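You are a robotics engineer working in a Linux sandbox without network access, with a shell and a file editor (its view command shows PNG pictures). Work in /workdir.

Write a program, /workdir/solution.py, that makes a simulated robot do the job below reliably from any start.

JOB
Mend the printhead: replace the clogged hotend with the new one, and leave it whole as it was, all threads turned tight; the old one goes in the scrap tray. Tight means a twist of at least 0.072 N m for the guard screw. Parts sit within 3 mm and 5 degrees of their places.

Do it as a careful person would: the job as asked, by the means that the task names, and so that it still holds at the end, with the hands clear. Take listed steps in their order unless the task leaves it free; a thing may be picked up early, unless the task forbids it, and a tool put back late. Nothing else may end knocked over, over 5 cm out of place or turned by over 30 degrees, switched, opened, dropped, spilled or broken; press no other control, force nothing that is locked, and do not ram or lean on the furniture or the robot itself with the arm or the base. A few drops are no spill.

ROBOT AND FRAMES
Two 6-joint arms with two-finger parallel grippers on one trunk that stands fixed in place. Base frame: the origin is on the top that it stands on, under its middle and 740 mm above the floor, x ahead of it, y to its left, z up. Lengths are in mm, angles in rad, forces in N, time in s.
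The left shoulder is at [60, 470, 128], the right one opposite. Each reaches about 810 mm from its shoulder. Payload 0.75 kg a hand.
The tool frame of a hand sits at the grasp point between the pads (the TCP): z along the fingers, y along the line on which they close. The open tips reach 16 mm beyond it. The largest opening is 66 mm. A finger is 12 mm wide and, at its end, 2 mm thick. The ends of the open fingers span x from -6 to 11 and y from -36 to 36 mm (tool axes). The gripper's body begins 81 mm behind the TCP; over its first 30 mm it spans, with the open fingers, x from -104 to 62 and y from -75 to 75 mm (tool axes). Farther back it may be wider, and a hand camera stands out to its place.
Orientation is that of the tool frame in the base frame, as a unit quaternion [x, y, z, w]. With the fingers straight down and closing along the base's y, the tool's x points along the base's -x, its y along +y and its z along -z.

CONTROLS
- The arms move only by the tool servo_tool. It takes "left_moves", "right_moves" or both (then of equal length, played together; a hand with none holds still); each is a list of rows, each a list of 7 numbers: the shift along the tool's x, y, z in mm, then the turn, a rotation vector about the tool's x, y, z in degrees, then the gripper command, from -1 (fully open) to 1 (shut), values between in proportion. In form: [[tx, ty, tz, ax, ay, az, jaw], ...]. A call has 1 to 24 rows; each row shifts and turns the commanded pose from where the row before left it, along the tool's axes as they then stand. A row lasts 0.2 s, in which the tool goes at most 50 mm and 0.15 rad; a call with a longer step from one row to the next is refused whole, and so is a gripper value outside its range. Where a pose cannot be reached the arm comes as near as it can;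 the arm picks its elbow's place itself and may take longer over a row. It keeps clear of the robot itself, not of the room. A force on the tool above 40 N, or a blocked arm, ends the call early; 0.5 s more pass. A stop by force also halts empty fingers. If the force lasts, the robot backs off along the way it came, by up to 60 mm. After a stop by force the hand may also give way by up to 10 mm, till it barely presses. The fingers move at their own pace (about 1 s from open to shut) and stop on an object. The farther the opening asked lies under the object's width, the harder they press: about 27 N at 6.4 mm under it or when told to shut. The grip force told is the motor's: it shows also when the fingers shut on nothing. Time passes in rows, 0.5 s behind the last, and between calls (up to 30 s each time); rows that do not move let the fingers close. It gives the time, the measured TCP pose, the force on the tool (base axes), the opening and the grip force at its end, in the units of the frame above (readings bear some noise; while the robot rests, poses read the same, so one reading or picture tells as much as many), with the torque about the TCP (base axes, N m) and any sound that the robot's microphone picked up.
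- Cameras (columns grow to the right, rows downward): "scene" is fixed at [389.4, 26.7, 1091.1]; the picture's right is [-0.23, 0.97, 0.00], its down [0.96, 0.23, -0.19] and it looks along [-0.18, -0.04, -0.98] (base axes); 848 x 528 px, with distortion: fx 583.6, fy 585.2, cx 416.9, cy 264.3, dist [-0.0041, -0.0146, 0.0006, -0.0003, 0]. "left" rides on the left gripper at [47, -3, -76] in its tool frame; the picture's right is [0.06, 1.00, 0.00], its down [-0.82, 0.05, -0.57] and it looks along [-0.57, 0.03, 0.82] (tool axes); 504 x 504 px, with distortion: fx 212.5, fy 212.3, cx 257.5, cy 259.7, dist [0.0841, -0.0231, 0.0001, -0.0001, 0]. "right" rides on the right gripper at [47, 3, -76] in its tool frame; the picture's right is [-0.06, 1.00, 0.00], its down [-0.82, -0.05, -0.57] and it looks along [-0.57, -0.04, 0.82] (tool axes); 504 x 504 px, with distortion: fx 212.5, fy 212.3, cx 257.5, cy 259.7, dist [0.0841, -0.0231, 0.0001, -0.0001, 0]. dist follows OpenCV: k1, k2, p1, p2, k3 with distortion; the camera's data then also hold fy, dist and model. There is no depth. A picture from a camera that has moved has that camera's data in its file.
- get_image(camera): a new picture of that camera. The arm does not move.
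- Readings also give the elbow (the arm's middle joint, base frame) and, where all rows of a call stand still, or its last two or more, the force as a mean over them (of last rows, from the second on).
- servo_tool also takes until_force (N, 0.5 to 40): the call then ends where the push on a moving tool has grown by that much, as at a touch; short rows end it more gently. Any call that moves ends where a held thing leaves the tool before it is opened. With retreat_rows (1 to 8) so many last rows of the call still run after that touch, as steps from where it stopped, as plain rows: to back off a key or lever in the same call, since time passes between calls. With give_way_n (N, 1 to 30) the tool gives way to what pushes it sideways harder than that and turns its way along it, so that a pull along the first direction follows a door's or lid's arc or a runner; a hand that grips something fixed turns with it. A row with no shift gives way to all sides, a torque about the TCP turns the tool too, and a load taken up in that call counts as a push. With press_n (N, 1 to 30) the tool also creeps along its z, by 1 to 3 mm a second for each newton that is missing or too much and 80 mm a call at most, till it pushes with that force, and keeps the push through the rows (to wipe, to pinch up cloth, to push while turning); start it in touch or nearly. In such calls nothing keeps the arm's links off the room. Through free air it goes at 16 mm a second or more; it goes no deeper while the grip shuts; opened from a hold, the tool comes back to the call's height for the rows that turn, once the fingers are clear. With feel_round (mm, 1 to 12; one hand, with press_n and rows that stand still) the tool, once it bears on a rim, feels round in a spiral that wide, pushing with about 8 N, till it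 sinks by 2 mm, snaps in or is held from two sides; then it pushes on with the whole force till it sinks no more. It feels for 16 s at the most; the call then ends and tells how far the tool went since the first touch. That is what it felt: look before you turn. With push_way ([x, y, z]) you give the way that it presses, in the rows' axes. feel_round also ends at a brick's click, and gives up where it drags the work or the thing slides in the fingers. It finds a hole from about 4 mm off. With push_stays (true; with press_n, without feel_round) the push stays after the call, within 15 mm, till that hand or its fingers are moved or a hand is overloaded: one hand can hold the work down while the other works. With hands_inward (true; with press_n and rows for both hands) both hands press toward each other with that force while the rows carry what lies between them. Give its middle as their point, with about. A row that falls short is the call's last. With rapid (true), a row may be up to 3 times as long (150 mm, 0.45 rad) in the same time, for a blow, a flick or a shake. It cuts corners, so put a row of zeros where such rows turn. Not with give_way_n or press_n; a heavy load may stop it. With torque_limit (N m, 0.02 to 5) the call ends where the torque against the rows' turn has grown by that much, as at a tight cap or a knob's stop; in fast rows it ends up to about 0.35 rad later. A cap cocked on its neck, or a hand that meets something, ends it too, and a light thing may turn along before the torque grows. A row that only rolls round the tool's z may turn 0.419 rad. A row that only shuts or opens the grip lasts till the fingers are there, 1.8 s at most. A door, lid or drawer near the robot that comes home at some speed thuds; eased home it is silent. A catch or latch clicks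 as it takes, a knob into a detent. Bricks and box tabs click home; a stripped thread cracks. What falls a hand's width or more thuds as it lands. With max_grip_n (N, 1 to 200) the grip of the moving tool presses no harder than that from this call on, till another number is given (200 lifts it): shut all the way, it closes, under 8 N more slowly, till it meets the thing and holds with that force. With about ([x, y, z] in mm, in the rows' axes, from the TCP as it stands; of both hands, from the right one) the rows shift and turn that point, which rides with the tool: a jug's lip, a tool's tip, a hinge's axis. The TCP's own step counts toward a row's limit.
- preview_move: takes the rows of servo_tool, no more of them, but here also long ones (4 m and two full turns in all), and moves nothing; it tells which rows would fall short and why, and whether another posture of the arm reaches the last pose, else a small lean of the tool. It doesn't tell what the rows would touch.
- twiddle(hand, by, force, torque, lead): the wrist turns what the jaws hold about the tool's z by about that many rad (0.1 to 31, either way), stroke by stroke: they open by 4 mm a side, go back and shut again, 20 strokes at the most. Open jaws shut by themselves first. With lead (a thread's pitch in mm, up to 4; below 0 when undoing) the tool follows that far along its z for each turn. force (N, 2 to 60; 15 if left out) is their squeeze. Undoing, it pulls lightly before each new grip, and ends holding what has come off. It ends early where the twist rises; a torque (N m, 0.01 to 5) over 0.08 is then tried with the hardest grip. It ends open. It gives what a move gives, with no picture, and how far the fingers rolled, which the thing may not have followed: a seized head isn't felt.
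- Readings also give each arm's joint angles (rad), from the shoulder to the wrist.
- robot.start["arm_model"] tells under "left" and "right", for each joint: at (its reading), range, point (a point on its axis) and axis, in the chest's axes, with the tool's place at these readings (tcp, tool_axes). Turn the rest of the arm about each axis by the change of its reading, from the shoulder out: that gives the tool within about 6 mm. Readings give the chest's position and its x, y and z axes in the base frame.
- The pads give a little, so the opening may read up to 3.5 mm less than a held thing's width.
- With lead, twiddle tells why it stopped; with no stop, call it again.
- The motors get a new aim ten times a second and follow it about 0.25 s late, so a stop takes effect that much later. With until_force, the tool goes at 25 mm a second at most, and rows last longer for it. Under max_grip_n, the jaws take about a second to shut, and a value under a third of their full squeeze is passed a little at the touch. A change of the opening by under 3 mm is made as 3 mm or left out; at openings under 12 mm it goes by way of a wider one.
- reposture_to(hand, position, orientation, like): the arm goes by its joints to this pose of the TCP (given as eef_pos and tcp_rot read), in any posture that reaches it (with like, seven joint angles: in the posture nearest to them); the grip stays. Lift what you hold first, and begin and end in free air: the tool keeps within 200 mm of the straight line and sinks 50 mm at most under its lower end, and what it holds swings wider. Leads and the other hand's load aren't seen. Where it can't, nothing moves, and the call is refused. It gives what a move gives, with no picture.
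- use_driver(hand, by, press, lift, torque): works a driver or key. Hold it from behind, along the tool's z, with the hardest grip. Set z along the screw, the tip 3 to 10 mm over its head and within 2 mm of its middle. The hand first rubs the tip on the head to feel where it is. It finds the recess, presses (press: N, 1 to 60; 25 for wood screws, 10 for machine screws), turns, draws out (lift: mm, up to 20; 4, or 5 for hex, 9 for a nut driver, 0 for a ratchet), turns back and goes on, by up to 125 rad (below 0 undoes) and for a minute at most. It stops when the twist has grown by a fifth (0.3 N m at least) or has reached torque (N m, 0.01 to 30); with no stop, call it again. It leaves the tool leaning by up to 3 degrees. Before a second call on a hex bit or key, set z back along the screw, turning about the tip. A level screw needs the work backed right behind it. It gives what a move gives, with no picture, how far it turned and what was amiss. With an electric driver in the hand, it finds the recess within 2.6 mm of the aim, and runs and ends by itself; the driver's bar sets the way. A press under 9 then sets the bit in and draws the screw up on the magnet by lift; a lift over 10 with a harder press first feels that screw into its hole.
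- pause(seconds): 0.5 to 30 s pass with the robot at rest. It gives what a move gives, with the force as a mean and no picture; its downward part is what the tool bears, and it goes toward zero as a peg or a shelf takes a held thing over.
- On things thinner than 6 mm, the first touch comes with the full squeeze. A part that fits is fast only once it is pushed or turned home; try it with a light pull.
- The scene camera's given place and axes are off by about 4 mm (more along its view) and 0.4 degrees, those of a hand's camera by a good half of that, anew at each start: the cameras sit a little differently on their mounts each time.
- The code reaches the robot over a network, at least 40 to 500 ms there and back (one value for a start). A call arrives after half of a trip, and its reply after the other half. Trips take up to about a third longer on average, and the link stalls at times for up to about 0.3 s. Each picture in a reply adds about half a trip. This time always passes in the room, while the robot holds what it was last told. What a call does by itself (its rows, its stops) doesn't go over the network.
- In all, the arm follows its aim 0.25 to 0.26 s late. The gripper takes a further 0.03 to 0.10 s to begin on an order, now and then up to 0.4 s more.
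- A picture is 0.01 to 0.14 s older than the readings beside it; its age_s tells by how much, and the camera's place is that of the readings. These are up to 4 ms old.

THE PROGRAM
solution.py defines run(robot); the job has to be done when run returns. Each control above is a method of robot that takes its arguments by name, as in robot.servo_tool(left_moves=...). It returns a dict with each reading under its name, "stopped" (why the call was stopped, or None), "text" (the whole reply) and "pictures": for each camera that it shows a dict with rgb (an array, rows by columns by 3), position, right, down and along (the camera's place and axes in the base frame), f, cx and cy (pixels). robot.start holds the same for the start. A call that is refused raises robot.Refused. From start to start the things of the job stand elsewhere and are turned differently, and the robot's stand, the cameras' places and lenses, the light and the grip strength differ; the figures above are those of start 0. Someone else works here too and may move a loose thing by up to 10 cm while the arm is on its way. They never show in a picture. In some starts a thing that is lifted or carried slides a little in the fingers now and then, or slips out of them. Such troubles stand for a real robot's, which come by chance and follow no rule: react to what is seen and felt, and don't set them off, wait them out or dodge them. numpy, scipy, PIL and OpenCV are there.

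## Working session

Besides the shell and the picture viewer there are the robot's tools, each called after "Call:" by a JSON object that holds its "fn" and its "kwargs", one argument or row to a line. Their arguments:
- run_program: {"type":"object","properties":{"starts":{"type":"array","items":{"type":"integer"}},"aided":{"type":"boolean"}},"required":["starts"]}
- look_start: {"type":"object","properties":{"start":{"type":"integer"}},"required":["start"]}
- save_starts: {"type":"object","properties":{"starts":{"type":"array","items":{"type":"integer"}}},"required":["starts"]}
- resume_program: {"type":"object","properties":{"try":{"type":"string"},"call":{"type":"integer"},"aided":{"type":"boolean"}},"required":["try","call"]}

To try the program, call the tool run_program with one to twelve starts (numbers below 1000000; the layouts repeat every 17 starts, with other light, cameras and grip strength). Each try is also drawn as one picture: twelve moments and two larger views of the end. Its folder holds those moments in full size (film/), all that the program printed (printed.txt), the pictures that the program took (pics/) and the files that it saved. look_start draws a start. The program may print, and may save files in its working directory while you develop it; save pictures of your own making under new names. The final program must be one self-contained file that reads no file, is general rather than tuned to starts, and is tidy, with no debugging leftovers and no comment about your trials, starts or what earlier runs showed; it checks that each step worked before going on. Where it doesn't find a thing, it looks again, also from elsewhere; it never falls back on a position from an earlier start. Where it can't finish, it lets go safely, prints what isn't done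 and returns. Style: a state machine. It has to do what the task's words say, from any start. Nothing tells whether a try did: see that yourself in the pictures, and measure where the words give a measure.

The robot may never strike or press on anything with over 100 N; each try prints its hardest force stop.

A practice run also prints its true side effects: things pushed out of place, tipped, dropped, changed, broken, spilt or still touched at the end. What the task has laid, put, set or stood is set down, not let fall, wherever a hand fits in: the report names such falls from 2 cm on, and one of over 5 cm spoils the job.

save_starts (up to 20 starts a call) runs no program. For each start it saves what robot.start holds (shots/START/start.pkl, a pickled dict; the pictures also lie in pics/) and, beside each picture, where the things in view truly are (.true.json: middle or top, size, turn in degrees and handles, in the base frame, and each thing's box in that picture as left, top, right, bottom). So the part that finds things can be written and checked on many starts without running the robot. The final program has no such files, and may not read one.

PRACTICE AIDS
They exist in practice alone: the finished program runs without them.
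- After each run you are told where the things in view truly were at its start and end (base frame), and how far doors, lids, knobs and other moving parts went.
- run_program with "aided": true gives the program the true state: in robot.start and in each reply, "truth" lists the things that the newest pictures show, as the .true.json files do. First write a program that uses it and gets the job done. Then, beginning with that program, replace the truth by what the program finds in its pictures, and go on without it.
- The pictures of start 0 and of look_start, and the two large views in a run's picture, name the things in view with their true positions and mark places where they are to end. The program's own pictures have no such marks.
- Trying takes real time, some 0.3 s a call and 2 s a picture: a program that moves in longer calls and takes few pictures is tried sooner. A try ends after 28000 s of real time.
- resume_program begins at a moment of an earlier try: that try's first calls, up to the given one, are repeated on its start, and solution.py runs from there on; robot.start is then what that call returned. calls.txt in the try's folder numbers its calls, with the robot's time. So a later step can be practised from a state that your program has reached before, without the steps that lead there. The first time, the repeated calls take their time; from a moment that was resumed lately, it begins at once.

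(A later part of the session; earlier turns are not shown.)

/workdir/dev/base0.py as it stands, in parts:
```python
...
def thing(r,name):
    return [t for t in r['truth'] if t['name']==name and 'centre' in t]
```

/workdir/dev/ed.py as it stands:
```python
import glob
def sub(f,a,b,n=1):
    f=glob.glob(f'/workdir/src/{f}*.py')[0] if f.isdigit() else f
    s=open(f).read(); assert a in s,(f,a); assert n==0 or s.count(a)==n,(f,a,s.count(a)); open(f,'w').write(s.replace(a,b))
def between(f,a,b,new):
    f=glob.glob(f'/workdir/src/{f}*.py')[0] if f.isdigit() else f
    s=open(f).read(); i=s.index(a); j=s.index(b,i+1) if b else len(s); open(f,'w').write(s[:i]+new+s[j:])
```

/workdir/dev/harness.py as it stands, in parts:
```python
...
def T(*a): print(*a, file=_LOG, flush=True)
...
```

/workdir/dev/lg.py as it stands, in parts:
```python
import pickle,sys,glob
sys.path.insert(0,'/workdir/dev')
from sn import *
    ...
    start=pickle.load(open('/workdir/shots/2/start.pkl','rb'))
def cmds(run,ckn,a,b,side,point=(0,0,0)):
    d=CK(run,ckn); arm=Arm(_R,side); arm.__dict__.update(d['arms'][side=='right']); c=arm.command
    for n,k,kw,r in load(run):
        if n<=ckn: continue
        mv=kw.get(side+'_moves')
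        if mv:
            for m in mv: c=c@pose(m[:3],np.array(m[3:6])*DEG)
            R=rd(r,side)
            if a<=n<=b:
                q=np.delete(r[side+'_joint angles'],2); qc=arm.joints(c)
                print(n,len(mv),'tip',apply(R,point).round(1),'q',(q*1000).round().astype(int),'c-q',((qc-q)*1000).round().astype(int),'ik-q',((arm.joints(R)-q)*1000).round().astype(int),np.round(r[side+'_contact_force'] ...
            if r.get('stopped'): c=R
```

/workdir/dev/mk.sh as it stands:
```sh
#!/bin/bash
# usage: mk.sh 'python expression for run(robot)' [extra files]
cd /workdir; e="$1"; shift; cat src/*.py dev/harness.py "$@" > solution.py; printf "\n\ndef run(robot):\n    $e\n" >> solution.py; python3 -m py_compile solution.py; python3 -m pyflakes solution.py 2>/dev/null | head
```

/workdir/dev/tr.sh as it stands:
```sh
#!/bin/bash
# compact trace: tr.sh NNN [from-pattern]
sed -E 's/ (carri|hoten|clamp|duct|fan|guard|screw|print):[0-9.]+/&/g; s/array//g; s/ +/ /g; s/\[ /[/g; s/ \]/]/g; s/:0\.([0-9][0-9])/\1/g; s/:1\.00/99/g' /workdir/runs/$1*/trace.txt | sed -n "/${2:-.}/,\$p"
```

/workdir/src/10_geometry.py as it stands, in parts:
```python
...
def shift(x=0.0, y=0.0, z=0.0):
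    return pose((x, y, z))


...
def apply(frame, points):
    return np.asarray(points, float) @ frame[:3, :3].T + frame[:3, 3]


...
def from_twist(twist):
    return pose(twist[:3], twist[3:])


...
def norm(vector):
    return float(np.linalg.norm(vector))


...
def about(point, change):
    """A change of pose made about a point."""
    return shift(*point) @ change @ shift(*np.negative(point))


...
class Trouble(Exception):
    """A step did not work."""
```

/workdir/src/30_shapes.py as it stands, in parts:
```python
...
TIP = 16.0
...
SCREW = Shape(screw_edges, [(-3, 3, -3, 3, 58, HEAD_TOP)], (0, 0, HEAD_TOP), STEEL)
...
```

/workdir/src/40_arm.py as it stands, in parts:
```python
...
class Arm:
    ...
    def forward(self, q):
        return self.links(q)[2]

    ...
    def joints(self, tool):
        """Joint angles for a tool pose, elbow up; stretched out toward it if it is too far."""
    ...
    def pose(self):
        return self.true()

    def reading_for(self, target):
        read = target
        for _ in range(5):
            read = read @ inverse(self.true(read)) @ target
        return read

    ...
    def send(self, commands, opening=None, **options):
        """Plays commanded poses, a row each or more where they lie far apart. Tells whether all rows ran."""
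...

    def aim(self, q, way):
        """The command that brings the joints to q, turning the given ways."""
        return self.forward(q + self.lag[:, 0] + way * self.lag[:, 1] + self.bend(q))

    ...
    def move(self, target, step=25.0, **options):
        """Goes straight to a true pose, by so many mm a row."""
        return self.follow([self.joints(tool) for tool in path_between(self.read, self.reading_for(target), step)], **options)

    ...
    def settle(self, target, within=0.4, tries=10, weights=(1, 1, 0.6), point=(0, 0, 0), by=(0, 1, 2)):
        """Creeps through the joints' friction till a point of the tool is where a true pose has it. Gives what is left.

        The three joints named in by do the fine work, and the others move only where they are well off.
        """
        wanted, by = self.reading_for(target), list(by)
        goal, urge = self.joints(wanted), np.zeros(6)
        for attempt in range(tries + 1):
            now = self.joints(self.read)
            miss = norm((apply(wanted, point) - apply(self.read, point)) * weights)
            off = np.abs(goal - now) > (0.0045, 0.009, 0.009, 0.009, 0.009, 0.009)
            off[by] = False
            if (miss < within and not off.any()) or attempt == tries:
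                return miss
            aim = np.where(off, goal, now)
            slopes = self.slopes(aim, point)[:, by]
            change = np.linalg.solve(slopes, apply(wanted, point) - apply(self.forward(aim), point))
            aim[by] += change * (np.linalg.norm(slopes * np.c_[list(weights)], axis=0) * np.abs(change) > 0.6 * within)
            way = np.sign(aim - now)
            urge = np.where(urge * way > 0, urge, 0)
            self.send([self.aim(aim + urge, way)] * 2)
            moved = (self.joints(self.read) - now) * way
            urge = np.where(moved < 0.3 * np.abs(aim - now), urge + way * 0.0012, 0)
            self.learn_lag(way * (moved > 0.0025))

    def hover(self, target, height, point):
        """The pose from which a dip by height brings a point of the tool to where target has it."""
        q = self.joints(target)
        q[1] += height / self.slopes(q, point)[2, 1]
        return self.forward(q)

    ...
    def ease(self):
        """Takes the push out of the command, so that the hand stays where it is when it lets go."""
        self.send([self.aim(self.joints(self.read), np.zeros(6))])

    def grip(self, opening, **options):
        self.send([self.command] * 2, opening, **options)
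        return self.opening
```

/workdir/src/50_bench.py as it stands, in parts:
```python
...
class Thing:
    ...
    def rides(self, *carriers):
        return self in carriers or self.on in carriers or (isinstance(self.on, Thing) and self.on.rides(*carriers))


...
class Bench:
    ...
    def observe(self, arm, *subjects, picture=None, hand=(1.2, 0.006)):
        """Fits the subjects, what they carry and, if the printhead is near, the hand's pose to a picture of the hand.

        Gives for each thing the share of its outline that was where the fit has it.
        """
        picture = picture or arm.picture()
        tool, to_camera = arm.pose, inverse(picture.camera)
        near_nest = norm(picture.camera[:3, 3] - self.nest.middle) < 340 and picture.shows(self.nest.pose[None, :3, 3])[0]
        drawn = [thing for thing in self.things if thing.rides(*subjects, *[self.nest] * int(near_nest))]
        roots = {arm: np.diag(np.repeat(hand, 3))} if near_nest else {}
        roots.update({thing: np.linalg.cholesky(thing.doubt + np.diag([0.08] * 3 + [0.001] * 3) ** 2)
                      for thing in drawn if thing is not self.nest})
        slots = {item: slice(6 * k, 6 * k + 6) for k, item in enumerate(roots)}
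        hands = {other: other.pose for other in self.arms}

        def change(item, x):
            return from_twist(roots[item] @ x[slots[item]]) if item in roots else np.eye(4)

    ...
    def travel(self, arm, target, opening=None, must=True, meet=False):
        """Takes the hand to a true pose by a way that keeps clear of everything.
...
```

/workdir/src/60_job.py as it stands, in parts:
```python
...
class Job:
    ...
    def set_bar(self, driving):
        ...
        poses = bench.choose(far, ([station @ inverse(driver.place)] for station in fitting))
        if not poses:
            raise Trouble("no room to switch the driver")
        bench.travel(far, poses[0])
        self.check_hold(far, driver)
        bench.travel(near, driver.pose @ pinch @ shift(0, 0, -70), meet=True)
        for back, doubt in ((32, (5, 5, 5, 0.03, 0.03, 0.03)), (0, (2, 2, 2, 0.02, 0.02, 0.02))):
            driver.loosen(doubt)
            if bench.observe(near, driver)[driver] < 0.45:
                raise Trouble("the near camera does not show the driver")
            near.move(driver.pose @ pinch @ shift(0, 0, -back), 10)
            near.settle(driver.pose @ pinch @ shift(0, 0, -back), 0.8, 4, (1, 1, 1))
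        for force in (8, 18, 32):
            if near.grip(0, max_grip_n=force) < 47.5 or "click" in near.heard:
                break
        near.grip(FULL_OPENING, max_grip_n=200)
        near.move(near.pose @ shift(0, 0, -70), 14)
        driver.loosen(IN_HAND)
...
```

View /tmp/a.png

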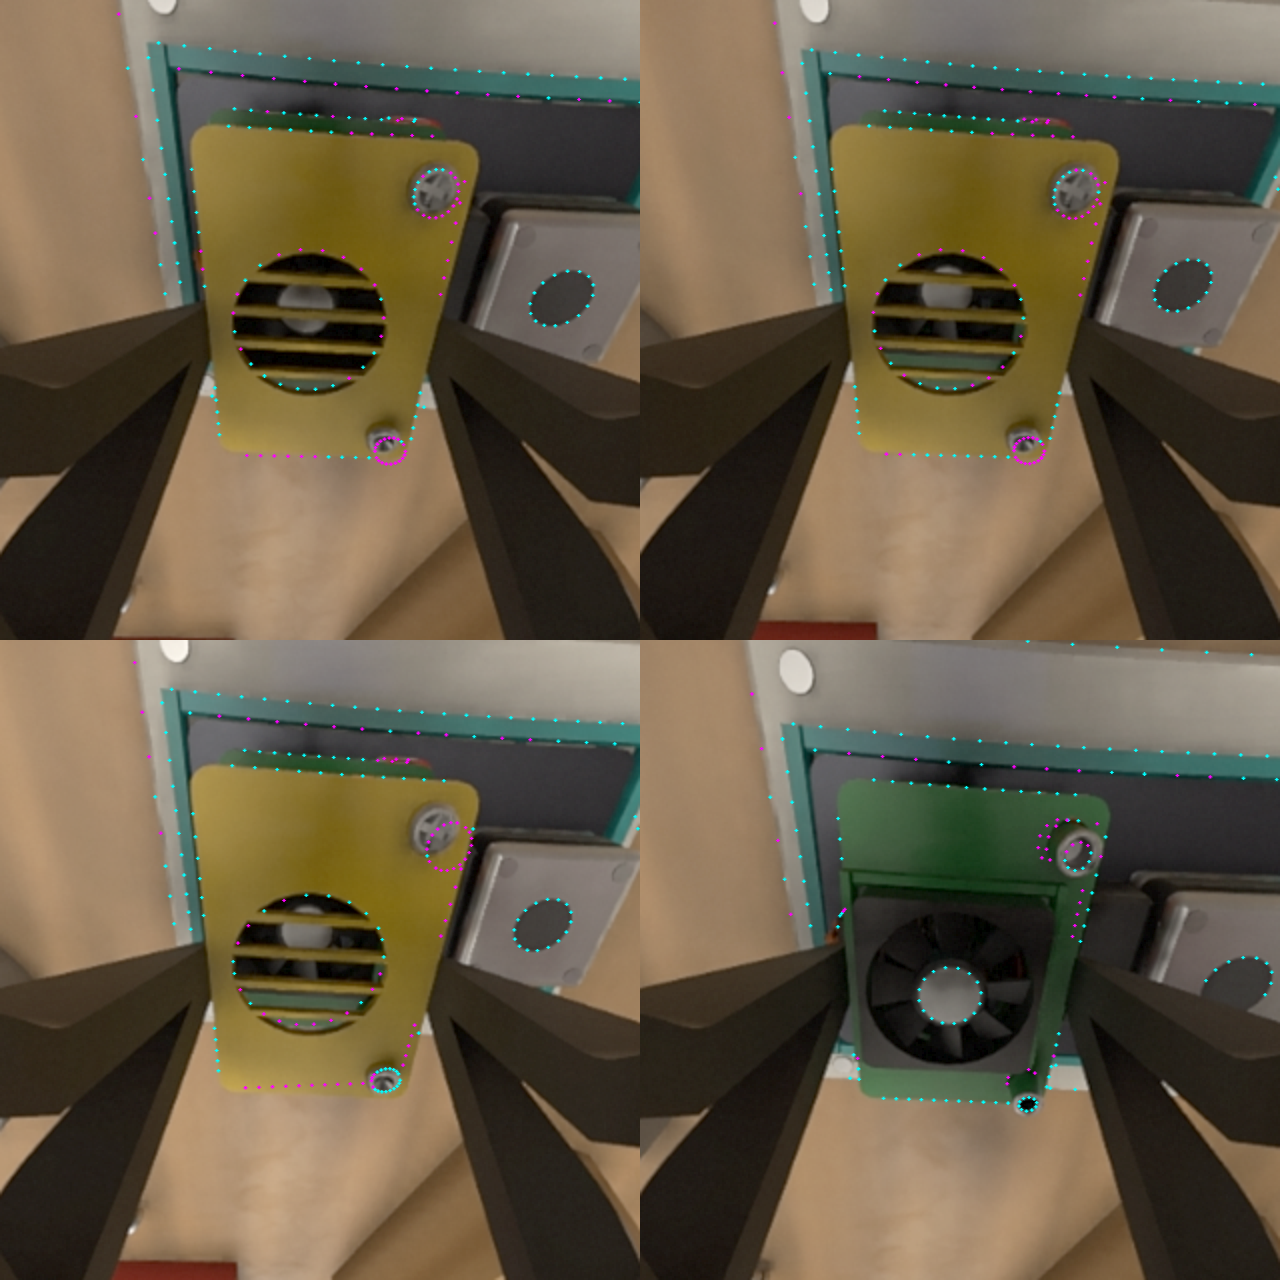

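```bash
cd /workdir && python3 -c "
from dev.lg import *
cmds('046',149,155,206,'left',(0,0,16))
for n in (149,183,206): print(CK('046',n)['arms'][0]['lag'].T*1000)
"; cat dev/e27.py dev/e28.py
```

```text
155 11 tip [161.4  64.9  89.6] q [1316  253 1651   21 1230 -232] c-q [ 4  6  4 12  1 -8] ik-q [-1 -2  2 -1  0  1] [1. 0. 3.]
157 2 tip [159.   61.5  69.3] q [1323  276 1691   21 1155 -218] c-q [ 3  6  5 15 -4 -3] ik-q [ 0 -2  2  0 -1 -2] [ 0. -1.  3.]
159 2 tip [158.9  62.   65.1] q [1323  283 1695   21 1148 -243] c-q [ 0  4  0  8  1 -4] ik-q [ 0 -2  1 -1  0  2] [-1.  1.  2.]
160 2 tip [159.8  57.7  67.8] q [1323  283 1684   19 1145 -220] c-q [  0 -15  -8  12   1   2] ik-q [ 0 -1  2  2 -1 -2] [ 1. -2. -4.]
161 2 tip [158.8  62.7  64.7] q [1323  278 1703   19 1140 -234] c-q [  1 -15   4  10   2  -9] ik-q [-1 -2  3  3 -1 -1] [  2. -11.  -2.]
162 3 tip [159.5  60.2  53.2] q [1323  297 1717   21 1100 -223] c-q [-4  6  5 17 -2 -4] ik-q [ 0 -2  1 -1  0  0] [-0. -2.  4.]
163 2 tip [159.5  60.3  52.8] q [1323  297 1719   19 1100 -223] c-q [ 0 -5  5 12 -2 -5] ik-q [ 0 -1  1  1 -1  0] [ 0. -2.  1.]
164 2 tip [159.   61.2  51.7] q [1323  297 1723   19 1096 -223] c-q [ 1 -4  2 10  3 -4] ik-q [ 1 -3  3  1 -2 -1] [ 0. -6.  2.]
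165 2 tip [159.   61.4  51.6] q [1323  297 1724   19 1096 -223] c-q [ 1 -4  1 10  3 -4] ik-q [ 1 -2  0  1  1  0] [ 1. -4.  2.]
166 4 tip [159.8  59.4  59.5] q [1323  290 1705   19 1117 -223] c-q [  1 -18 -10  10   4  -3] ik-q [ 1 -2  1  0  1  2] [-0. -1. -4.]
169 2 tip [159.6  59.9  62.1] q [1323  283 1705   19 1122 -223] c-q [  0 -14  -7  10  10  -4] ik-q [ 0 -2  3  1 -1  1] [ 2. -7. -4.]
171 2 tip [159.5  60.   71.1] q [1323  272 1689   19 1150 -223] c-q [  1 -13 -16   9  10  -4] ik-q [ 1 -1  1  0  1  0] [-1. -1. -5.]
174 9 tip [117.6 200.6  47.8] q [1452 -183 2368 -155  845   21] c-q [ 1 10  3 15  0 -5] ik-q [-1  0  1 -1 -1  0] [ 1. -2.  3.]
177 4 tip [119.  195.2  10.1] q [1349  -24 2342   17  785 -206] c-q [ -5   6  -9  21   7 -14] ik-q [ 0 -2  1  1  1  0] [-3.  5.  0.]
178 5 tip [118.4 200.5   0.7] q [1346   -7 2363   21  759 -206] c-q [  3  13   8  17   0 -14] ik-q [ 1 -1  1 -2  0  2] [ 0.  1. 14.]
179 2 tip [118.5 200.3   0.6] q [1346   -7 2363   21  757 -206] c-q [ 5 20  0 14 -8 -7] ik-q [-1 -1  1  0  0 -1] [-1.  9. 19.]
180 1 tip [118.6 200.2   0.7] q [1346   -7 2363   21  757 -204] c-q [-1 -3  1 18  7 -9] ik-q [-1 -1  0  0  1  0] [ 1. -5.  1.]
181 2 tip [118.6 200.    0.7] q [1346   -7 2363   19  756 -204] c-q [-1 -3  1 20  8 -9] ik-q [-1 -2  2  3 -2 -1] [ 1. -3. -1.]
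182 4 tip [118.2 201.5  45.9] q [1346 -124 2302   17  932 -202] c-q [ -6  -7 -12  20  10  -8] ik-q [-1 -2  3  2 -1 -1] [ 0.  1. -5.]
184 8 tip [156.6  63.3  86. ] q [1323  248 1672   31 1203 -234] c-q [ -6  13 -21  13   9  -5] ik-q [-1 -1  0  1 -1  0] [-3.  8. -2.]
186 2 tip [159.1  60.4  58.5] q [1323  297 1696   23 1134 -215] c-q [-2  7  8  8 -2  0] ik-q [-1 -2  3  0 -2  1] [ 0. -0.  3.]
188 2 tip [158.9  60.8  58.1] q [1323  298 1698   23 1136 -215] c-q [ 4  0  6  8  0 -4] ik-q [ 0 -2  1 -1 -2  0] [ 1. -0.  2.]
189 2 tip [158.8  61.4  56.5] q [1323  298 1703   21 1129 -215] c-q [ -1 -11   7  12  -2  -6] ik-q [ 0 -2  2  2 -1  0] [ 2. -7.  0.]
190 2 tip [159.4  59.4  58.2] q [1323  298 1698   21 1129 -215] c-q [  0   0 -12  10   4  -5] ik-q [ 0 -3  2  2 -2  0] [-2.  6. -2.]
191 3 tip [159.1  61.3  40.4] q [1323  319 1730   23 1077 -223] c-q [ -1   7   2   8   5 -12] ik-q [ 0 -1  1 -2  0  0] [-1. -1.  3.]
192 2 tip [159.5  59.8  41.3] q [1323  319 1724   21 1079 -225] c-q [  3 -13  -8  12   2  -4] ik-q [ 0  0  2  1 -1  0] [-0.  1. -5.]
193 2 tip [158.9  62.3  39.9] q [1323  318 1733   21 1075 -225] c-q [  4 -15   3  10   6  -5] ik-q [ 0 -1  2  1  1  1] [  4. -11.  -1.]
194 2 tip [159.8  58.4  43.5] q [1323  318 1721   21 1077 -225] c-q [  5 -16  -7  10   1  -5] ik-q [ 0 -2  2  1  0  1] [ 0.  1. -5.]
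195 2 tip [158.7  62.5  39.7] q [1323  318 1737   21 1075 -225] c-q [  7 -16   2  10   6  -5] ik-q [ 0 -2 -1  1  0  1] [ 3. -9. -2.]
196 2 tip [158.2  63.9  39.9] q [1325  316 1737   21 1080 -225] c-q [  5 -14   2  10   1  -5] ik-q [-1 -1  0 -1  1  0] [ 2. -3. -1.]
197 4 tip [157.9  65.5  42.1] q [1325  316 1730   21 1100 -225] c-q [ -2 -24 -15  10  12  -6] ik-q [-1 -3  1 -2 -2  1] [  1.  -2. -13.]
198 14 tip [158.6  66.1  43.2] q [1325  311 1731   16 1100 -225] c-q [  2  -1 -16  13  12   0] ik-q [-1 -1  1  0  0 -1] [-0.  9. -5.]
199 14 tip [158.5  65.8  43. ] q [1323  312 1730   19 1101 -227] c-q [  0  -2 -15  15   2   2] ik-q [-1 -1  2  2 -2 -1] [-2. 11. -4.]
200 14 tip [158.5  66.1  44. ] q [1323  309 1731   17 1100 -230] c-q [  4   1 -16  12  12   5] ik-q [ 0 -1  2  1  1  0] [-0.  9. -6.]
201 14 tip [157.8  66.   43. ] q [1326  311 1733   16 1098 -225] c-q [ -7  -1 -18  18  14 -13] ik-q [ 0 -1  0  0  1  1] [-2.  8. -7.]
203 1 tip [158.1  64.6  40.5] q [1325  314 1738   17 1082 -225] c-q [ -7   6   7  18  -1 -14] ik-q [ 0 -2  2  0 -2  0] [ 0. -2.  5.]
204 1 tip [158.1  64.7  40.5] q [1325  314 1738   17 1084 -225] c-q [ 0 -4 -2 10  3 -5] ik-q [ 0 -2  1  2 -1 -1] [-0.  1. -1.]
205 2 tip [158.1  64.4  40.4] q [1325  314 1738   17 1080 -225] c-q [ 0 -4 -2 10  7 -5] ik-q [ 0 -2  1  0  0  0] [ 2. -7.  1.]
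206 4 tip [157.4  66.3  83.6] q [1326  255 1669   17 1216 -225] c-q [ -1 -15 -12  10   4  -5] ik-q [0 0 0 0 1 2] [ 0. -0. -6.]
[[  7.31   5.2  -14.    -4.08  11.31  12.  ]
 [  3.39   8.39   9.56   1.55   2.62   8.45]]
[[-0.8   4.13 -5.88 17.6   7.5  -7.08]
 [ 3.77  9.36  9.56  2.33  3.11  6.6 ]]
[[-0.5  -2.83 -3.12 10.33  2.68 -5.3 ]
 [ 3.85  9.62  8.99  2.37  3.34  6.46]]
def run(robot):
    robot=Tap(robot); H=flat(188,70); S=[NEST,CARRIAGE,STACK]
    def F(path,**k): a.follow([a.joints(a.reading_for(p)) for p in path],touch=True,**k)
    def t2(tag): print(tag,apply(inverse(H)@a.true(),[0,0,TIP]).round(1),a.force.round(0),end=''); tr(a,'carr','duct')
    try:
        a,b=restore2(robot,'038','pregrip'); a.picture()
        T0=tip_at(H,(-26.6,0,42),90)@shift(-3.8,0,0)
        for k,E in enumerate((from_twist([0,1.3,0,0,0,0]),from_twist([1,-1.3,0,0,0,.012]),from_twist([0,0,0,.02,.015,-.01]))):
            T=T0@shift(0,0,TIP)@E@shift(0,0,-TIP); a.settle(T,.5,4); a.grip(0); t2('grip%d'%k); G=a.true()
            for part in range(2):
                F([shift(1.2*np.cos(n*np.pi/2),1.2*np.sin(n*np.pi/2),(part*24+n)*.2)@G for n in range(24)]); t2(' up')
            F([shift(0,0,9.6)@G]); t2(' up')
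            a.grip(60); t2(' released'); a.move(T0,3,touch=True)
        tr(a,'carr','duct','guard','fan')
    finally: robot.save()
def run(robot):
    robot=Tap(robot); H=flat(188,70); S=[NEST,CARRIAGE,STACK]
    def F(path,**k): a.follow([a.joints(a.reading_for(p)) for p in path],touch=True,**k)
    def get(n): return [t for t in a.reply['truth'] if n in t['name']][0]
    def t2(tag): 
        d,c=get('duct'),get('carr'); print(tag,'%.1f'%(a.true()[2,3]-G[2,3]),'d',d['centre'][2]-29,d['tilt'],'c',c['centre'][2]-30,c['tilt'],end=' | '); return c['centre'][2]<30.5 and d['centre'][2]>33
    rng=np.random.default_rng(1); M=shift(181,70,42)
    def about(T,dz): return shift(0,0,dz)@M@T@inverse(M)@G
    sg=(1,1,1,-1,-1,-1)*2+(0,0)
    W={'u':[spin(X,s*2.5*DEG) for s in sg],'yaw':[spin(Z,s*1.5*DEG) for s in sg],'v':[spin(Y,s*2*DEG) for s in sg],'circ':[shift(2*np.cos(t),2*np.sin(t),0) for t in np.arange(16)*np.pi/4]+[np.eye(4)]*2}
    try:
        a,b=restore2(robot,'038','pregrip'); a.picture()
        T0=tip_at(H,(-26.6,0,42),90)@shift(-3.8,0,0); names=list(W)
        for k in range(12):
            E=from_twist(rng.normal(size=6)*[.7,.6,.3,.005,.005,.005])
            T=T0@shift(0,0,TIP)@E@shift(0,0,-TIP); a.settle(T,.5,3); a.grip(0); G=a.true()
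            F([shift(0,0,z)@G for z in (2,4,6,8,8)])
            if not t2('lift'):
                for n in names:
                    F([about(T,8) for T in W[n]])
                    if t2(n): break
                names=names[1:]+names[:1]
            print()
            F([shift(0,0,3)@G]); a.grip(60); a.move(T0,3,touch=True)
        tr(a,'carr','duct','guard','fan')
    finally: robot.save()
```

```bash
cd /workdir && python3 - <<'EOF'
import sys; sys.path.insert(0,'/workdir/dev')
from ed import *
between('40',"        wanted, by = self.reading_for(target), list(by)","    def hover(",'''        wanted, by = self.reading_for(target), list(by)
        goal, slack = self.joints(wanted), {side: 0.7 * self.lag[:, 1] for side in (1, -1)}
        for attempt in range(tries + 1):
            now = self.joints(self.read)
            miss = norm((apply(wanted, point) - apply(self.read, point)) * weights)
            off = np.abs(goal - now) > (0.0045, 0.009, 0.009, 0.011, 0.009, 0.014)
            off[by] = False
            if (miss < within and not off.any()) or attempt == tries:
                return miss
            aim = np.where(off, goal, now)
            slopes = self.slopes(aim, point)[:, by]
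            change = np.linalg.solve(slopes, apply(wanted, point) - apply(self.forward(aim), point))
            aim[by] += change * (np.linalg.norm(slopes * np.c_[list(weights)], axis=0) * np.abs(change) > 0.6 * within)
            way = np.sign(aim - now)
            self.send([self.aim(aim + sum(side * (way == side) * slack[side] for side in slack))] * 2)
            short = (aim - self.joints(self.read)) * way
            for side in slack:
                slack[side] += (way == side) * np.clip(0.8 * short, -0.004, 0.003)

''')
sub('40','def aim(self, q, way):','def aim(self, q, way=0):')
sub('40','self.aim(self.joints(self.read), np.zeros(6))','self.aim(self.joints(self.read))')
sub('50','''        drawn = [thing for thing in self.things if thing.rides(*subjects, *[self.nest] * int(near_nest))]''',
'''        drawn = [thing for thing in self.things if thing.rides(*subjects, *[self.nest] * int(near_nest))
                 and (thing.shape is not SCREW or thing in subjects)]''')
sub('60','''            if bench.observe(near, driver)[driver] < 0.45:
                raise Trouble("the near camera does not show the bit")''','''            if bench.observe(near, driver, screw)[driver] < 0.45:
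                raise Trouble("the near camera does not show the bit")''')
EOF
cat > dev/e30.py <<'EOF'
def exp(j):
    a, b, part = j.near, j.bench, j.duct
    def get(n): return [t for t in j.robot.truth if n in t['name']][0]
    def st(): d, c = get('duct'), get('carr'); return f"h{a.pose[2,3]-G[2,3]:.1f} xy{(a.pose[:2,3]-G[:2,3]).round(1)} d{d['centre'][2]-29:.0f} c{c['centre'][2]-30:.0f}"
    grasp = part.grasps[0]
    b.travel(a, shift(0, 0, 45) @ part.pose @ grasp, 66); b.observe(a); a.move(shift(0, 0, 17) @ part.pose @ grasp, 14); b.observe(a, part)
    T0 = part.pose @ grasp; rng = np.random.default_rng(0); tip = (0, 0, TIP)
    for k in range(21):
        Tk = T0 @ about(tip, from_twist(rng.normal(size=6) * [1, .4, .2, .004, .004, .004]))
        a.move(shift(0, 0, 10) @ Tk, 6); a.move(Tk, 5, touch=True); n = j.robot.n
        m = a.settle(Tk, 0.5, 6, (1, 1, 1), tip); n = j.robot.n - n
        a.ease(); a.grip(0); G = a.pose
        mode = k % 3
        if mode == 0: a.move(shift(0, 0, 8) @ G, 2.5, touch=True)
        else:
            for _ in range(7):
                q = a.joints(a.read); S = a.slopes(q, tip)
                if mode == 1: d = np.eye(6)[1] * 2 / S[2, 1]
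                else: d = np.zeros(6); d[[1, 3, 4]] = np.linalg.solve(S[:, [1, 3, 4]], 2 * Z)
                a.send([a.aim(q + d, -np.eye(6)[1] * (1 + .25 * _ * (a.pose[2, 3] - G[2, 3] < _)))])
                if a.pose[2, 3] - G[2, 3] > 7: break
        T(k, 'mode', mode, f'settle {n} {m:.2f}', st())
        a.move(shift(0, 0, 2) @ G, 3, touch=True); a.ease(); a.grip(66)
    a.move(shift(0, 0, 40) @ T0, 10)
EOF
dev/mk.sh "harness(robot, exp, resume=('046',183))" dev/e30.py
```

```text
(no output)
```

Call:
{"fn": "resume_program", "kwargs": {
  "try": "046_start2",
  "call": 183,
  "aided": true
}}

```text
start 2: the program ran to its end; ended at 571 s after 358 calls; force stops 0; side effects: none; picture: runs/047_start2/film.png
truly, at the start (base frame, mm): new hotend middle [41.0, -123.0, 11.0], turned -133.0 degrees; neck clamp middle [181.0, 70.0, 35.0], turned -90.0 degrees; fan duct middle [162.0, 70.0, 29.0], turned -90.0 degrees; small fan middle [159.0, 70.0, 49.0], turned -90.0 degrees; fan guard middle [162.0, 70.0, 53.0], turned -90.0 degrees; guard screw middle [181.0, 40.0, 54.0], turned -90.0 degrees; clogged hotend middle [156.0, 70.0, 23.0], turned -90.0 degrees; scrap tray top [68.0, -275.0, 4.0], turned -90.0 degrees; electric cross screwdriver middle [247.0, -191.0, 159.0], turned -111.0 degrees; cross screwdriver middle [276.0, -113.0, 101.0], turned -111.0 degrees; way bar (green end pushed in: it drives in; red: o middle [252.0, -193.0, 108.0], slid to -5.0 (shut -5.0, open 5.0); leaflet middle [482.0, 96.0, 133.0], turned -84.0 degrees; tool block middle [261.0, -151.0, 35.0], turned -111.0 degrees; printhead carriage middle [188.0, 70.0, 30.0], turned -90.0 degrees; scrap tray middle [68.0, -275.0, 13.0], turned -90.0 degrees
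truly, at the end (base frame, mm): new hotend middle [41.0, -123.0, 11.0], turned -133.0 degrees; neck clamp middle [182.0, 71.0, 35.0], turned -90.0 degrees; fan duct middle [162.0, 70.0, 29.0], turned -89.0 degrees; small fan middle [159.0, 71.0, 49.0], turned -90.0 degrees; fan guard middle [123.0, 209.0, 3.0], turned -90.0 degrees; clogged hotend middle [157.0, 70.0, 23.0], turned -90.0 degrees; scrap tray top [68.0, -275.0, 4.0], turned -90.0 degrees; printhead carriage middle [188.0, 70.0, 30.0], turned -90.0 degrees; electric cross screwdriver middle [247.0, -194.0, 159.0], turned -110.0 degrees; cross screwdriver middle [276.0, -113.0, 101.0], turned -111.0 degrees; screw block middle [48.0, 240.0, 7.0], turned -90.0 degrees; tool block middle [261.0, -151.0, 35.0], turned -111.0 degrees; way bar (green end pushed in: it drives in; red: o middle [251.0, -195.0, 108.0], slid to -5.0 (shut -5.0, open 5.0); electric cross screwdriver shaft middle [245.0, -191.0, 55.0], turned to 10284.2 degrees (shut 0.0, open 360.0); leaflet middle [482.0, 96.0, 133.0], turned -84.0 degrees; scrap tray middle [68.0, -275.0, 13.0], turned -90.0 degrees
truly, parts that move: way bar (green end pushed in: it drives in; red: o slides from -5 (shut) to 5 (open) mm: -5 at the start, -5 to -5 on the way, -5 at the end; electric cross screwdriver shaft turns from 0 (shut) to 360 (open) degrees: 10284.2 at the start, 10284.2 to 10284.2 on the way, 10284.2 at the end
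t 570.6 calls 541
```

```bash
cd /workdir && dev/tr.sh 047
```

```text
[185] obs l [1.2 -0.1 0.2 0. -0.2 0.1] print83 carri86 hoten74 clamp03 duct74 fan99
[187] obs l [0.1 -0.1 -0. 0. -0. -0.] print95 carri86 hoten62 clamp06 duct80 fan99 est[161.2 71.4 29.4] true[162. 69. 29.] y-89.3/-90.0 t0.2/0 ('H', ([-25.8, -0.5, 44.4]))
0 mode 0 settle 6 1.06 h4.6 xy[-0.5 0.2] d5 c0
1 mode 1 settle 4 0.38 h0.7 xy[0. 0.2] d1 c0
2 mode 2 settle 6 1.21 h6.4 xy[-0.2 0.4] d6 c0
3 mode 0 settle 6 0.75 h1.8 xy[-0.5 1.5] d2 c1
4 mode 1 settle 6 2.36 h7.2 xy[-0.2 -0.] d7 c0
5 mode 2 settle 4 0.35 h7.2 xy[-0.7 1.6] d7 c0
6 mode 0 settle 6 1.39 h7.4 xy[-0.4 0.8] d7 c0
7 mode 1 settle 5 0.40 h1.8 xy[-0.3 0.3] d2 c1
8 mode 2 settle 6 1.48 h10.6 xy[-3.2 0.2] d10 c0
9 mode 0 settle 4 0.42 h2.7 xy[-0.2 0.8] d3 c2
10 mode 1 settle 6 2.29 h1.6 xy[0.2 0.2] d2 c1
11 mode 2 settle 4 0.42 h3.4 xy[-0.3 0.6] d3 c3
12 mode 0 settle 5 0.33 h2.8 xy[0. 0.3] d3 c2
13 mode 1 settle 5 0.35 h7.3 xy[-0.3 0.5] d7 c0
14 mode 2 settle 6 0.40 h2.6 xy[-0.5 1.5] d3 c2
15 mode 0 settle 4 0.36 h2.3 xy[0. 0.5] d2 c1
16 mode 1 settle 5 0.23 h4.8 xy[-0.4 0.9] d5 c4
17 mode 2 settle 6 0.63 h2.9 xy[0.2 1.] d3 c2
18 mode 0 settle 6 1.02 h2.1 xy[-0.2 0.1] d2 c1
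19 mode 1 settle 5 0.32 h3.8 xy[-0.1 0.5] d4 c3
20 mode 2 settle 1 0.44 h7.5 xy[-0.3 -1.1] d7 c0
=== end call 541 t=571
```

```bash
cd /workdir && sed -i "s/def cmds(run,ckn,a,b,side,point=(0,0,0)):/def cmds(run,ckn,a,b,side,point=(0,0,0),ckrun=None):/; s/    d=CK(run,ckn); arm=Arm/    d=CK(ckrun or run,ckn); arm=Arm/; s/,'ik-q',((arm.joints(R)-q)\*1000).round().astype(int)/,'dq',((q-ql)*1000).round().astype(int)/; s/^            if r.get('stopped'): c=R/            ql=np.delete(r[side+'_joint angles'],2)\n&/; s/; c=arm.command$/; c=arm.command; ql=arm.joints(arm.read)/" dev/lg.py && python3 -c "
from dev.lg import *
cmds('047',183,188,290,'left',(0,0,16),'046')
" | cut -c1-150
```

```text
188 2 tip [158.3  60.4  50.5] q [1323  305 1712   26 1108 -232] c-q [-3  4  9 10 -3  6] dq [  0  10  14   0 -26   0] [-1. -1.  4.]
189 2 tip [158.2  61.   41.7] q [1323  314 1733   26 1073 -232] c-q [-2  7  3 10  3  8] dq [  0   9  21   0 -35   0] [-0. -1.  3.]
190 2 tip [158.6  60.   42.1] q [1323  314 1731   26 1072 -232] c-q [-6 -3 -9 16  2 -4] dq [ 0  0 -2  0 -1  0] [-2.  5. -2.]
191 2 tip [158.5  60.5  41. ] q [1323  314 1735   26 1068 -232] c-q [ -7 -10   3  16   4  -5] dq [ 0  0  4  0 -4  0] [ 2. -9.  0.]
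192 2 tip [158.5  60.8  41.1] q [1323  314 1735   26 1070 -232] c-q [ -8   5 -16  16  11  -5] dq [0 0 0 0 2 0] [-1.  6. -1.]
193 2 tip [158.5  60.8  41.2] q [1323  314 1735   26 1070 -232] c-q [ -3 -12  -3  16   1  -5] dq [0 0 0 0 0 0] [ 0. -1. -3.]
194 2 tip [158.5  60.7  41.4] q [1323  314 1735   26 1070 -232] c-q [ -3 -14  -3  16   1  -5] dq [0 0 0 0 0 0] [-0. -1. -2.]
195 2 tip [158.4  61.   41.5] q [1323  314 1735   26 1072 -232] c-q [ -3 -15  -4  16   0  -5] dq [0 0 0 0 2 0] [-0. -1. -4.]
196 1 tip [158.5  60.4  41.4] q [1323  314 1733   26 1068 -232] c-q [-3 -2 -3 16  6 -5] dq [ 0  0 -2  0 -4  0] [ 0.  1. -1.]
197 2 tip [158.7  61.1  41.5] q [1323  314 1733   26 1072 -232] c-q [-3 -2 -3 16  2 -5] dq [0 0 0 0 4 0] [1. 1. 1.]
198 4 tip [158.2  61.5  46.1] q [1323  311 1723   26 1093 -232] c-q [ -3 -20 -13  16   5  -6] dq [  0  -3 -10   0  21   0] [ 0.  0. -7.]
199 1 tip [158.4  61.1  43. ] q [1323  311 1735   26 1073 -232] c-q [-2 -3  5 16  2 -5] dq [  0   0  12   0 -20   0] [ 1. -4.  1.]
200 1 tip [158.4  61.2  42.7] q [1323  311 1737   26 1072 -232] c-q [-3 -3 -6 16  4 -5] dq [ 0  0  2  0 -1  0] [0. 1. 0.]
201 2 tip [158.4  61.1  42.8] q [1323  311 1737   26 1072 -232] c-q [-3 -3 -6 16  4 -5] dq [0 0 0 0 0 0] [ 0.  1. -1.]
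202 2 tip [159.2  61.3  51. ] q [1325  302 1719   17 1101 -215] c-q [  1 -16 -13  13   7  -4] dq [  2  -9 -18  -9  29  17] [-1. -0. -6.]
203 2 tip [158.5  62.3  42.2] q [1325  311 1737   17 1075 -218] c-q [ -3   5   5  16  -2 -16] dq [  0   9  18   0 -26  -3] [-0. -1.  3.]
204 2 tip [158.7  61.8  42.5] q [1325  311 1735   17 1075 -220] c-q [ -6  -4 -11  16   3  -4] dq [ 0  0 -2  0  0 -2] [-0.  4. -1.]
205 2 tip [158.9  61.1  42.6] q [1325  311 1735   17 1072 -220] c-q [-7 -4 -3 16  5 -6] dq [ 0  0  0  0 -3  0] [-1.  0. -1.]
206 2 tip [158.9  61.4  42.6] q [1325  311 1735   17 1073 -218] c-q [ -8 -11   6  16   2  -8] dq [0 0 0 0 1 2] [ 1. -4. -1.]
207 2 tip [158.9  61.8  42.4] q [1325  311 1737   17 1073 -218] c-q [-9 -4  4 16  2 -6] dq [0 0 2 0 0 0] [ 1. -5.  0.]
208 1 tip [159.   61.8  42.4] q [1325  311 1737   17 1073 -218] c-q [-2 -3 -5 16  4 -7] dq [0 0 0 0 0 0] [ 0.  1. -1.]
209 2 tip [158.6  61.8  42.5] q [1326  311 1735   17 1073 -218] c-q [-3 -3 -3 16  4 -7] dq [ 1  0 -2  0  0  0] [-0.  1.  1.]
210 1 tip [158.6  61.8  42.6] q [1326  311 1735   17 1075 -218] c-q [ -2 -19  -1  16  -1  -7] dq [0 0 0 0 2 0] [ 3. -7. -1.]
211 1 tip [158.6  61.8  42.8] q [1326  311 1735   17 1073 -218] c-q [ -2 -20  -3  16   4  -7] dq [ 0  0  0  0 -2  0] [ 2. -6. -4.]
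212 1 tip [158.6  61.8  42.9] q [1326  311 1735   17 1075 -218] c-q [ -2 -23  -1  16   0  -7] dq [0 0 0 0 2 0] [ 2. -5. -5.]
213 1 tip [158.5  62.2  42.9] q [1326  309 1735   17 1075 -218] c-q [ -2 -23  -3  16   3  -7] dq [ 0 -2  0  0  0  0] [ 2. -5. -7.]
214 1 tip [158.6  61.9  43. ] q [1326  309 1735   17 1073 -218] c-q [ -2 -27   0  16   2  -7] dq [ 0  0  0  0 -2  0] [  2. -11.  -4.]
215 1 tip [158.6  61.9  43.1] q [1326  309 1737   17 1073 -218] c-q [ -2 -30  -1  16   0  -7] dq [0 0 2 0 0 0] [ 3. -7. -7.]
216 1 tip [158.6  62.   43.2] q [1326  309 1737   17 1075 -218] c-q [ -2 -31  -3  16   1  -7] dq [0 0 0 0 2 0] [ 1. -6. -8.]
217 1 tip [158.5  62.2  43.3] q [1326  309 1737   17 1075 -218] c-q [ -3 -15  -5  16   8  -7] dq [0 0 0 0 0 0] [ 2. -5. -4.]
218 1 tip [158.5  62.1  43.2] q [1326  309 1737   17 1075 -218] c-q [-2 -4 -4 16  4 -7] dq [0 0 0 0 0 0] [ 0.  2. -1.]
219 2 tip [158.5  62.1  43.2] q [1326  309 1737   17 1075 -218] c-q [-2 -4 -4 16  4 -7] dq [0 0 0 0 0 0] [ 0. -0. -1.]
220 2 tip [158.5  56.9  53.7] q [1326  309 1698   24 1114 -218] c-q [ -2 -15  -8  14   2  -7] dq [  0   0 -39   7  39   0] [ 0. -1. -3.]
221 3 tip [158.   60.   40.9] q [1326  321 1724   24 1080 -218] c-q [-3  5  8  8  0 -7] dq [  0  12  26   0 -34   0] [-0. -1.  4.]
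222 2 tip [158.5  58.5  41.5] q [1326  321 1723   24 1075 -218] c-q [ -7 -11  -7  15   4  -7] dq [ 0  0 -1  0 -5  0] [-1.  3. -3.]
223 2 tip [158.6  57.7  41.6] q [1326  321 1723   24 1072 -218] c-q [ -3 -13   4  15   3  -8] dq [ 0  0  0  0 -3  0] [ 2. -6. -1.]
224 2 tip [158.8  57.3  43.3] q [1325  321 1716   24 1082 -218] c-q [-7 -4 -4 15  2 -8] dq [-1  0 -7  0 10  0] [-3.  6. -2.]
225 2 tip [158.1  58.2  42.8] q [1325  321 1717   24 1082 -218] c-q [-2 -4 12 15  0 -7] dq [0 0 1 0 0 0] [ 1. -4.  2.]
226 2 tip [158.7  57.7  43. ] q [1325  321 1717   24 1080 -218] c-q [-7  2 -3 15  1 -6] dq [ 0  0  0  0 -2  0] [-1.  5. -0.]
227 2 tip [158.4  58.6  41.7] q [1325  321 1723   24 1077 -218] c-q [-2 -5  6 15  2 -7] dq [ 0  0  6  0 -3  0] [ 2. -5.  1.]
228 1 tip [158.4  58.9  41.6] q [1325  321 1723   24 1079 -218] c-q [-2 -4  3 15 -1 -7] dq [0 0 0 0 2 0] [ 0. -0.  1.]
229 2 tip [158.2  59.5  41.5] q [1325  321 1723   24 1080 -218] c-q [-2 -4  3 15 -2 -7] dq [0 0 0 0 1 0] [ 1. -2.  2.]
230 1 tip [158.2  59.5  41.7] q [1325  321 1723   24 1080 -218] c-q [ -2 -18   4  15   2  -7] dq [0 0 0 0 0 0] [  3. -10.  -3.]
231 1 tip [158.2  59.5  41.9] q [1325  319 1723   24 1080 -218] c-q [ -2 -18   4  15   3  -7] dq [ 0 -2  0  0  0  0] [ 2. -8. -4.]
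232 1 tip [157.9  60.2  42.6] q [1325  318 1723   24 1086 -218] c-q [ -2 -21   6  15  -5  -7] dq [ 0 -1  0  0  6  0] [ 1. -5. -4.]
233 1 tip [158.2  59.5  44.5] q [1325  314 1724   23 1082 -218] c-q [ -2 -19   2  16   6  -7] dq [ 0 -4  1 -1 -4  0] [  3. -10.  -4.]
234 1 tip [158.1  59.8  47.7] q [1325  305 1724   23 1086 -218] c-q [ -2 -18   3  15  -1  -6] dq [ 0 -9  0  0  4  0] [ 2. -6. -3.]
235 1 tip [158.1  59.8  47.9] q [1325  305 1724   23 1086 -218] c-q [ -2 -17   4  15   1  -6] dq [0 0 0 0 0 0] [ 2. -8. -2.]
236 1 tip [158.1  59.8  47.9] q [1326  305 1724   23 1086 -218] c-q [ -3 -18   4  15   2  -6] dq [1 0 0 0 0 0] [ 2. -8. -3.]
237 2 tip [158.1  59.7  42.5] q [1325  319 1721   24 1086 -218] c-q [-2  3 -7 14  0 -7] dq [-1 14 -3  1  0  0] [-3.  9. -0.]
238 1 tip [158.1  59.6  42.5] q [1325  319 1721   23 1086 -218] c-q [-2 -3  4 16  0 -7] dq [ 0  0  0 -1  0  0] [ 0. -2.  1.]
239 2 tip [157.9  60.5  42.8] q [1325  319 1721   24 1089 -218] c-q [-2 -3  4 15 -3 -7] dq [0 0 0 1 3 0] [-1.  3. -1.]
240 2 tip [159.8  61.   50.6] q [1318  309 1709   31 1112 -230] c-q [ -5 -21  -2  14  -1 -15] dq [ -7 -10 -12   7  23 -12] [-0. -1. -4.]
241 2 tip [159.5  63.1  43. ] q [1318  311 1733   31 1084 -236] c-q [  4   2  12  10  -8 -10] dq [  0   2  24   0 -28  -6] [ 0. -2.  2.]
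242 2 tip [159.8  61.4  44.5] q [1318  312 1724   31 1087 -236] c-q [ 2  1 -1 14 -4 -8] dq [ 0  1 -9  0  3  0] [-2.  9. -1.]
243 2 tip [159.8  60.7  44.2] q [1318  316 1721   31 1089 -236] c-q [ 3  0  0 14 -5 -8] dq [ 0  4 -3  0  2  0] [-2.  8.  0.]
244 2 tip [158.5  62.2  41.7] q [1319  316 1731   31 1080 -236] c-q [  3 -11  11  14  -4  -8] dq [ 1  0 10  0 -9  0] [ 3. -7.  1.]
245 2 tip [158.6  61.6  42.1] q [1319  316 1730   31 1080 -236] c-q [-5  0 -4 14 -1 -6] dq [ 0  0 -1  0  0  0] [-3.  6. -1.]
246 2 tip [158.8  61.2  42.1] q [1319  316 1730   31 1079 -236] c-q [-6  1 -6 14  1 -7] dq [ 0  0  0  0 -1  0] [-1.  6. -0.]
247 2 tip [159.   60.6  43.1] q [1319  316 1726   31 1082 -236] c-q [ -7 -11  -3  14  -3  -7] dq [ 0  0 -4  0  3  0] [-1.  2. -2.]
248 1 tip [159.1  60.3  43.2] q [1319  316 1726   31 1080 -236] c-q [ -1 -11   5  14   2  -7] dq [ 0  0  0  0 -2  0] [ 1. -3. -0.]
249 2 tip [158.7  60.2  43.2] q [1319  316 1726   31 1080 -236] c-q [ -1 -11   5  14   2  -7] dq [0 0 0 0 0 0] [ 2. -7. -0.]
250 4 tip [158.2  61.8  44.9] q [1319  314 1721   31 1096 -236] c-q [  0 -30 -12  14  10  -6] dq [ 0 -2 -5  0 16  0] [  1.  -3. -13.]
251 1 tip [158.5  60.1  44.6] q [1319  314 1724   33 1084 -236] c-q [  0 -11   4  12   0  -6] dq [  0   0   3   2 -12   0] [ 1. -6.  0.]
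252 1 tip [158.5  60.2  44.6] q [1319  314 1724   33 1084 -236] c-q [ -1 -11   5  14   0  -6] dq [0 0 0 0 0 0] [ 2. -4. -1.]
253 2 tip [158.4  60.6  44.7] q [1319  314 1724   33 1087 -236] c-q [ -1 -11   5  14  -3  -6] dq [0 0 0 0 3 0] [ 0. -2. -2.]
254 2 tip [158.5  61.8  52.9] q [1323  297 1719   24 1108 -230] c-q [  4 -19  -6   7  -1   7] dq [  4 -17  -5  -9  21   6] [ 0. -0. -4.]
255 3 tip [158.5  63.1  43.1] q [1326  307 1738   16 1075 -209] c-q [ 2  4 10 12 -3 -6] dq [  3  10  19  -8 -33  21] [ 1. -1.  2.]
256 2 tip [158.7  61.5  42. ] q [1326  309 1738   16 1068 -206] c-q [-1 -2 -5 12  4 -3] dq [ 0  2  0  0 -7  3] [-0.  4. -1.]
257 2 tip [158.6  62.1  42.1] q [1326  309 1738   16 1070 -211] c-q [ -1   1 -10  12   6 -15] dq [ 0  0  0  0  2 -5] [-2.  5. -2.]
258 2 tip [158.8  60.3  43.1] q [1328  309 1737   16 1066 -208] c-q [ -3 -11  -6  12   0  -2] dq [ 2  0 -1  0 -4  3] [ 1. -2. -2.]
259 2 tip [158.5  62.1  43.1] q [1326  309 1735   16 1073 -208] c-q [-4  4 -8 12  6  0] dq [-2  0 -2  0  7  0] [-3.  9. -1.]
260 2 tip [158.8  59.8  42.6] q [1326  312 1733   16 1068 -218] c-q [ -1   1  -5  12   1 -11] dq [  0   3  -2   0  -5 -10] [-2.  9. -0.]
261 2 tip [158.2  62.6  40.7] q [1328  309 1745   16 1063 -216] c-q [ -7 -17   7  12   3   0] dq [ 2 -3 12  0 -5  2] [  3. -11.  -2.]
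262 1 tip [158.3  62.6  39.8] q [1326  309 1749   16 1058 -215] c-q [  0 -11   2  12   3  -1] dq [-2  0  4  0 -5  1] [ 2. -8. -1.]
263 2 tip [158.3  62.8  39.8] q [1328  309 1749   16 1058 -209] c-q [ -2 -11   2  12   3  -7] dq [2 0 0 0 0 6] [ 2. -6. -0.]
264 1 tip [158.3  62.7  40.1] q [1328  305 1754   16 1051 -208] c-q [ -2 -20   0  12   6  -2] dq [ 0 -4  5  0 -7  1] [  4. -11.  -2.]
265 1 tip [158.2  62.8  42.1] q [1328  300 1754   14 1052 -204] c-q [ -2 -21   5  14  -2  -5] dq [ 0 -5  0 -2  1  4] [  4. -10.  -3.]
266 1 tip [158.1  62.7  43.8] q [1328  295 1756   14 1051 -204] c-q [ -1 -20   5  12  -1   0] dq [ 0 -5  2  0 -1  0] [ 2. -9. -2.]
267 1 tip [158.2  62.9  45.3] q [1328  291 1756   14 1052 -202] c-q [ -1 -21   6  12  -2  -1] dq [ 0 -4  0  0  1  2] [ 1. -6. -3.]
268 1 tip [158.2  62.6  46.2] q [1328  288 1758   14 1051 -199] c-q [ -1 -22   5  12  -1  -3] dq [ 0 -3  2  0 -1  3] [  3. -10.  -4.]
269 1 tip [158.2  62.5  46.7] q [1328  286 1758   14 1051 -199] c-q [ -1 -22   5  12  -1   1] dq [ 0 -2  0  0  0  0] [  2. -10.  -4.]
270 1 tip [158.2  62.5  47.1] q [1328  286 1758   14 1051 -199] c-q [ -1 -24   6  12  -2   1] dq [0 0 0 0 0 0] [ 2. -5. -5.]
271 2 tip [158.1  62.8  43.6] q [1328  298 1751   14 1059 -199] c-q [ -7   6 -10  17   6 -17] dq [ 0 12 -7  0  8  0] [-2. 10. -1.]
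272 1 tip [158.1  62.8  43.5] q [1328  298 1751   14 1059 -199] c-q [ -1 -10   6  12  -2   1] dq [0 0 0 0 0 0] [ 0. -2. -2.]
273 2 tip [158.1  62.8  43.6] q [1328  298 1751   14 1059 -195] c-q [ -1 -10   6  12  -2  -3] dq [0 0 0 0 0 4] [ 0. -2. -2.]
274 2 tip [158.5  59.1  53.7] q [1325  300 1709   23 1108 -218] c-q [ -7   5  -8  16   6 -14] dq [ -3   2 -42   9  49 -23] [-3.  9. -1.]
275 3 tip [157.6  62.1  42.3] q [1325  314 1730   23 1086 -225] c-q [ -8   7   5  17   1 -15] dq [  0  14  21   0 -22  -7] [-1. -1.  2.]
276 2 tip [157.7  62.   42.1] q [1325  318 1726   23 1087 -225] c-q [ -6   1 -10  13   4  -7] dq [ 0  4 -4  0  1  0] [-3.  6. -1.]
277 2 tip [158.4  59.8  43.2] q [1325  319 1719   23 1087 -225] c-q [-7  3 -7 13  5 -7] dq [ 0  1 -7  0  0  0] [-4.  8.  0.]
278 2 tip [158.6  59.6  43.3] q [1325  319 1719   23 1087 -225] c-q [-7  6 -8 13  4 -7] dq [0 0 0 0 0 0] [-3.  9.  1.]
279 2 tip [158.7  59.3  42.7] q [1325  321 1719   23 1086 -225] c-q [-2  6 -9 13  5 -7] dq [ 0  2  0  0 -1  0] [-2.  8.  0.]
280 1 tip [158.7  59.3  42.7] q [1325  321 1717   23 1087 -225] c-q [-2 -9  6 13  4 -7] dq [ 0  0 -2  0  1  0] [ 1. -3. -0.]
281 2 tip [158.5  60.2  43. ] q [1325  321 1717   23 1091 -225] c-q [-2 -9  6 13  0 -7] dq [0 0 0 0 4 0] [-0. -3.  0.]
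282 1 tip [158.4  60.6  43.5] q [1325  319 1719   23 1093 -225] c-q [ -2 -22   4  13   4  -8] dq [ 0 -2  2  0  2  0] [  3. -11.  -6.]
283 1 tip [157.9  61.4  43.7] q [1325  318 1719   23 1096 -225] c-q [ -2 -24   4  13   4  -8] dq [ 0 -1  0  0  3  0] [  3. -12.  -5.]
284 1 tip [157.9  61.3  47.6] q [1325  309 1721   23 1098 -225] c-q [ -2 -19   3  13   4  -7] dq [ 0 -9  2  0  2  0] [  2. -10.  -3.]
285 1 tip [158.   61.6  48.7] q [1325  305 1721   23 1100 -225] c-q [ -1 -19   2  13   7  -7] dq [ 0 -4  0  0  2  0] [ 3. -9. -4.]
286 1 tip [158.   61.7  49.2] q [1325  304 1721   23 1101 -225] c-q [ -2 -21   4  13   6  -7] dq [ 0 -1  0  0  1  0] [ 2. -9. -6.]
287 1 tip [157.9  61.8  50. ] q [1325  302 1721   23 1103 -225] c-q [ -2 -20   3  13   5  -7] dq [ 0 -2  0  0  2  0] [ 1. -6. -6.]
288 1 tip [157.9  61.8  50.2] q [1325  302 1721   23 1103 -225] c-q [ -2 -22   3  13   7  -7] dq [0 0 0 0 0 0] [ 2. -7. -7.]
289 2 tip [158.   61.1  45.9] q [1325  314 1717   23 1100 -225] c-q [-2  3 -7 13 -1 -7] dq [ 0 12 -4  0 -3  0] [-3. 10. -0.]
290 1 tip [158.   61.   45.7] q [1325  314 1716   23 1100 -225] c-q [-2 -9  6 13  4 -7] dq [ 0  0 -1  0  0  0] [ 1. -7. -0.]
```

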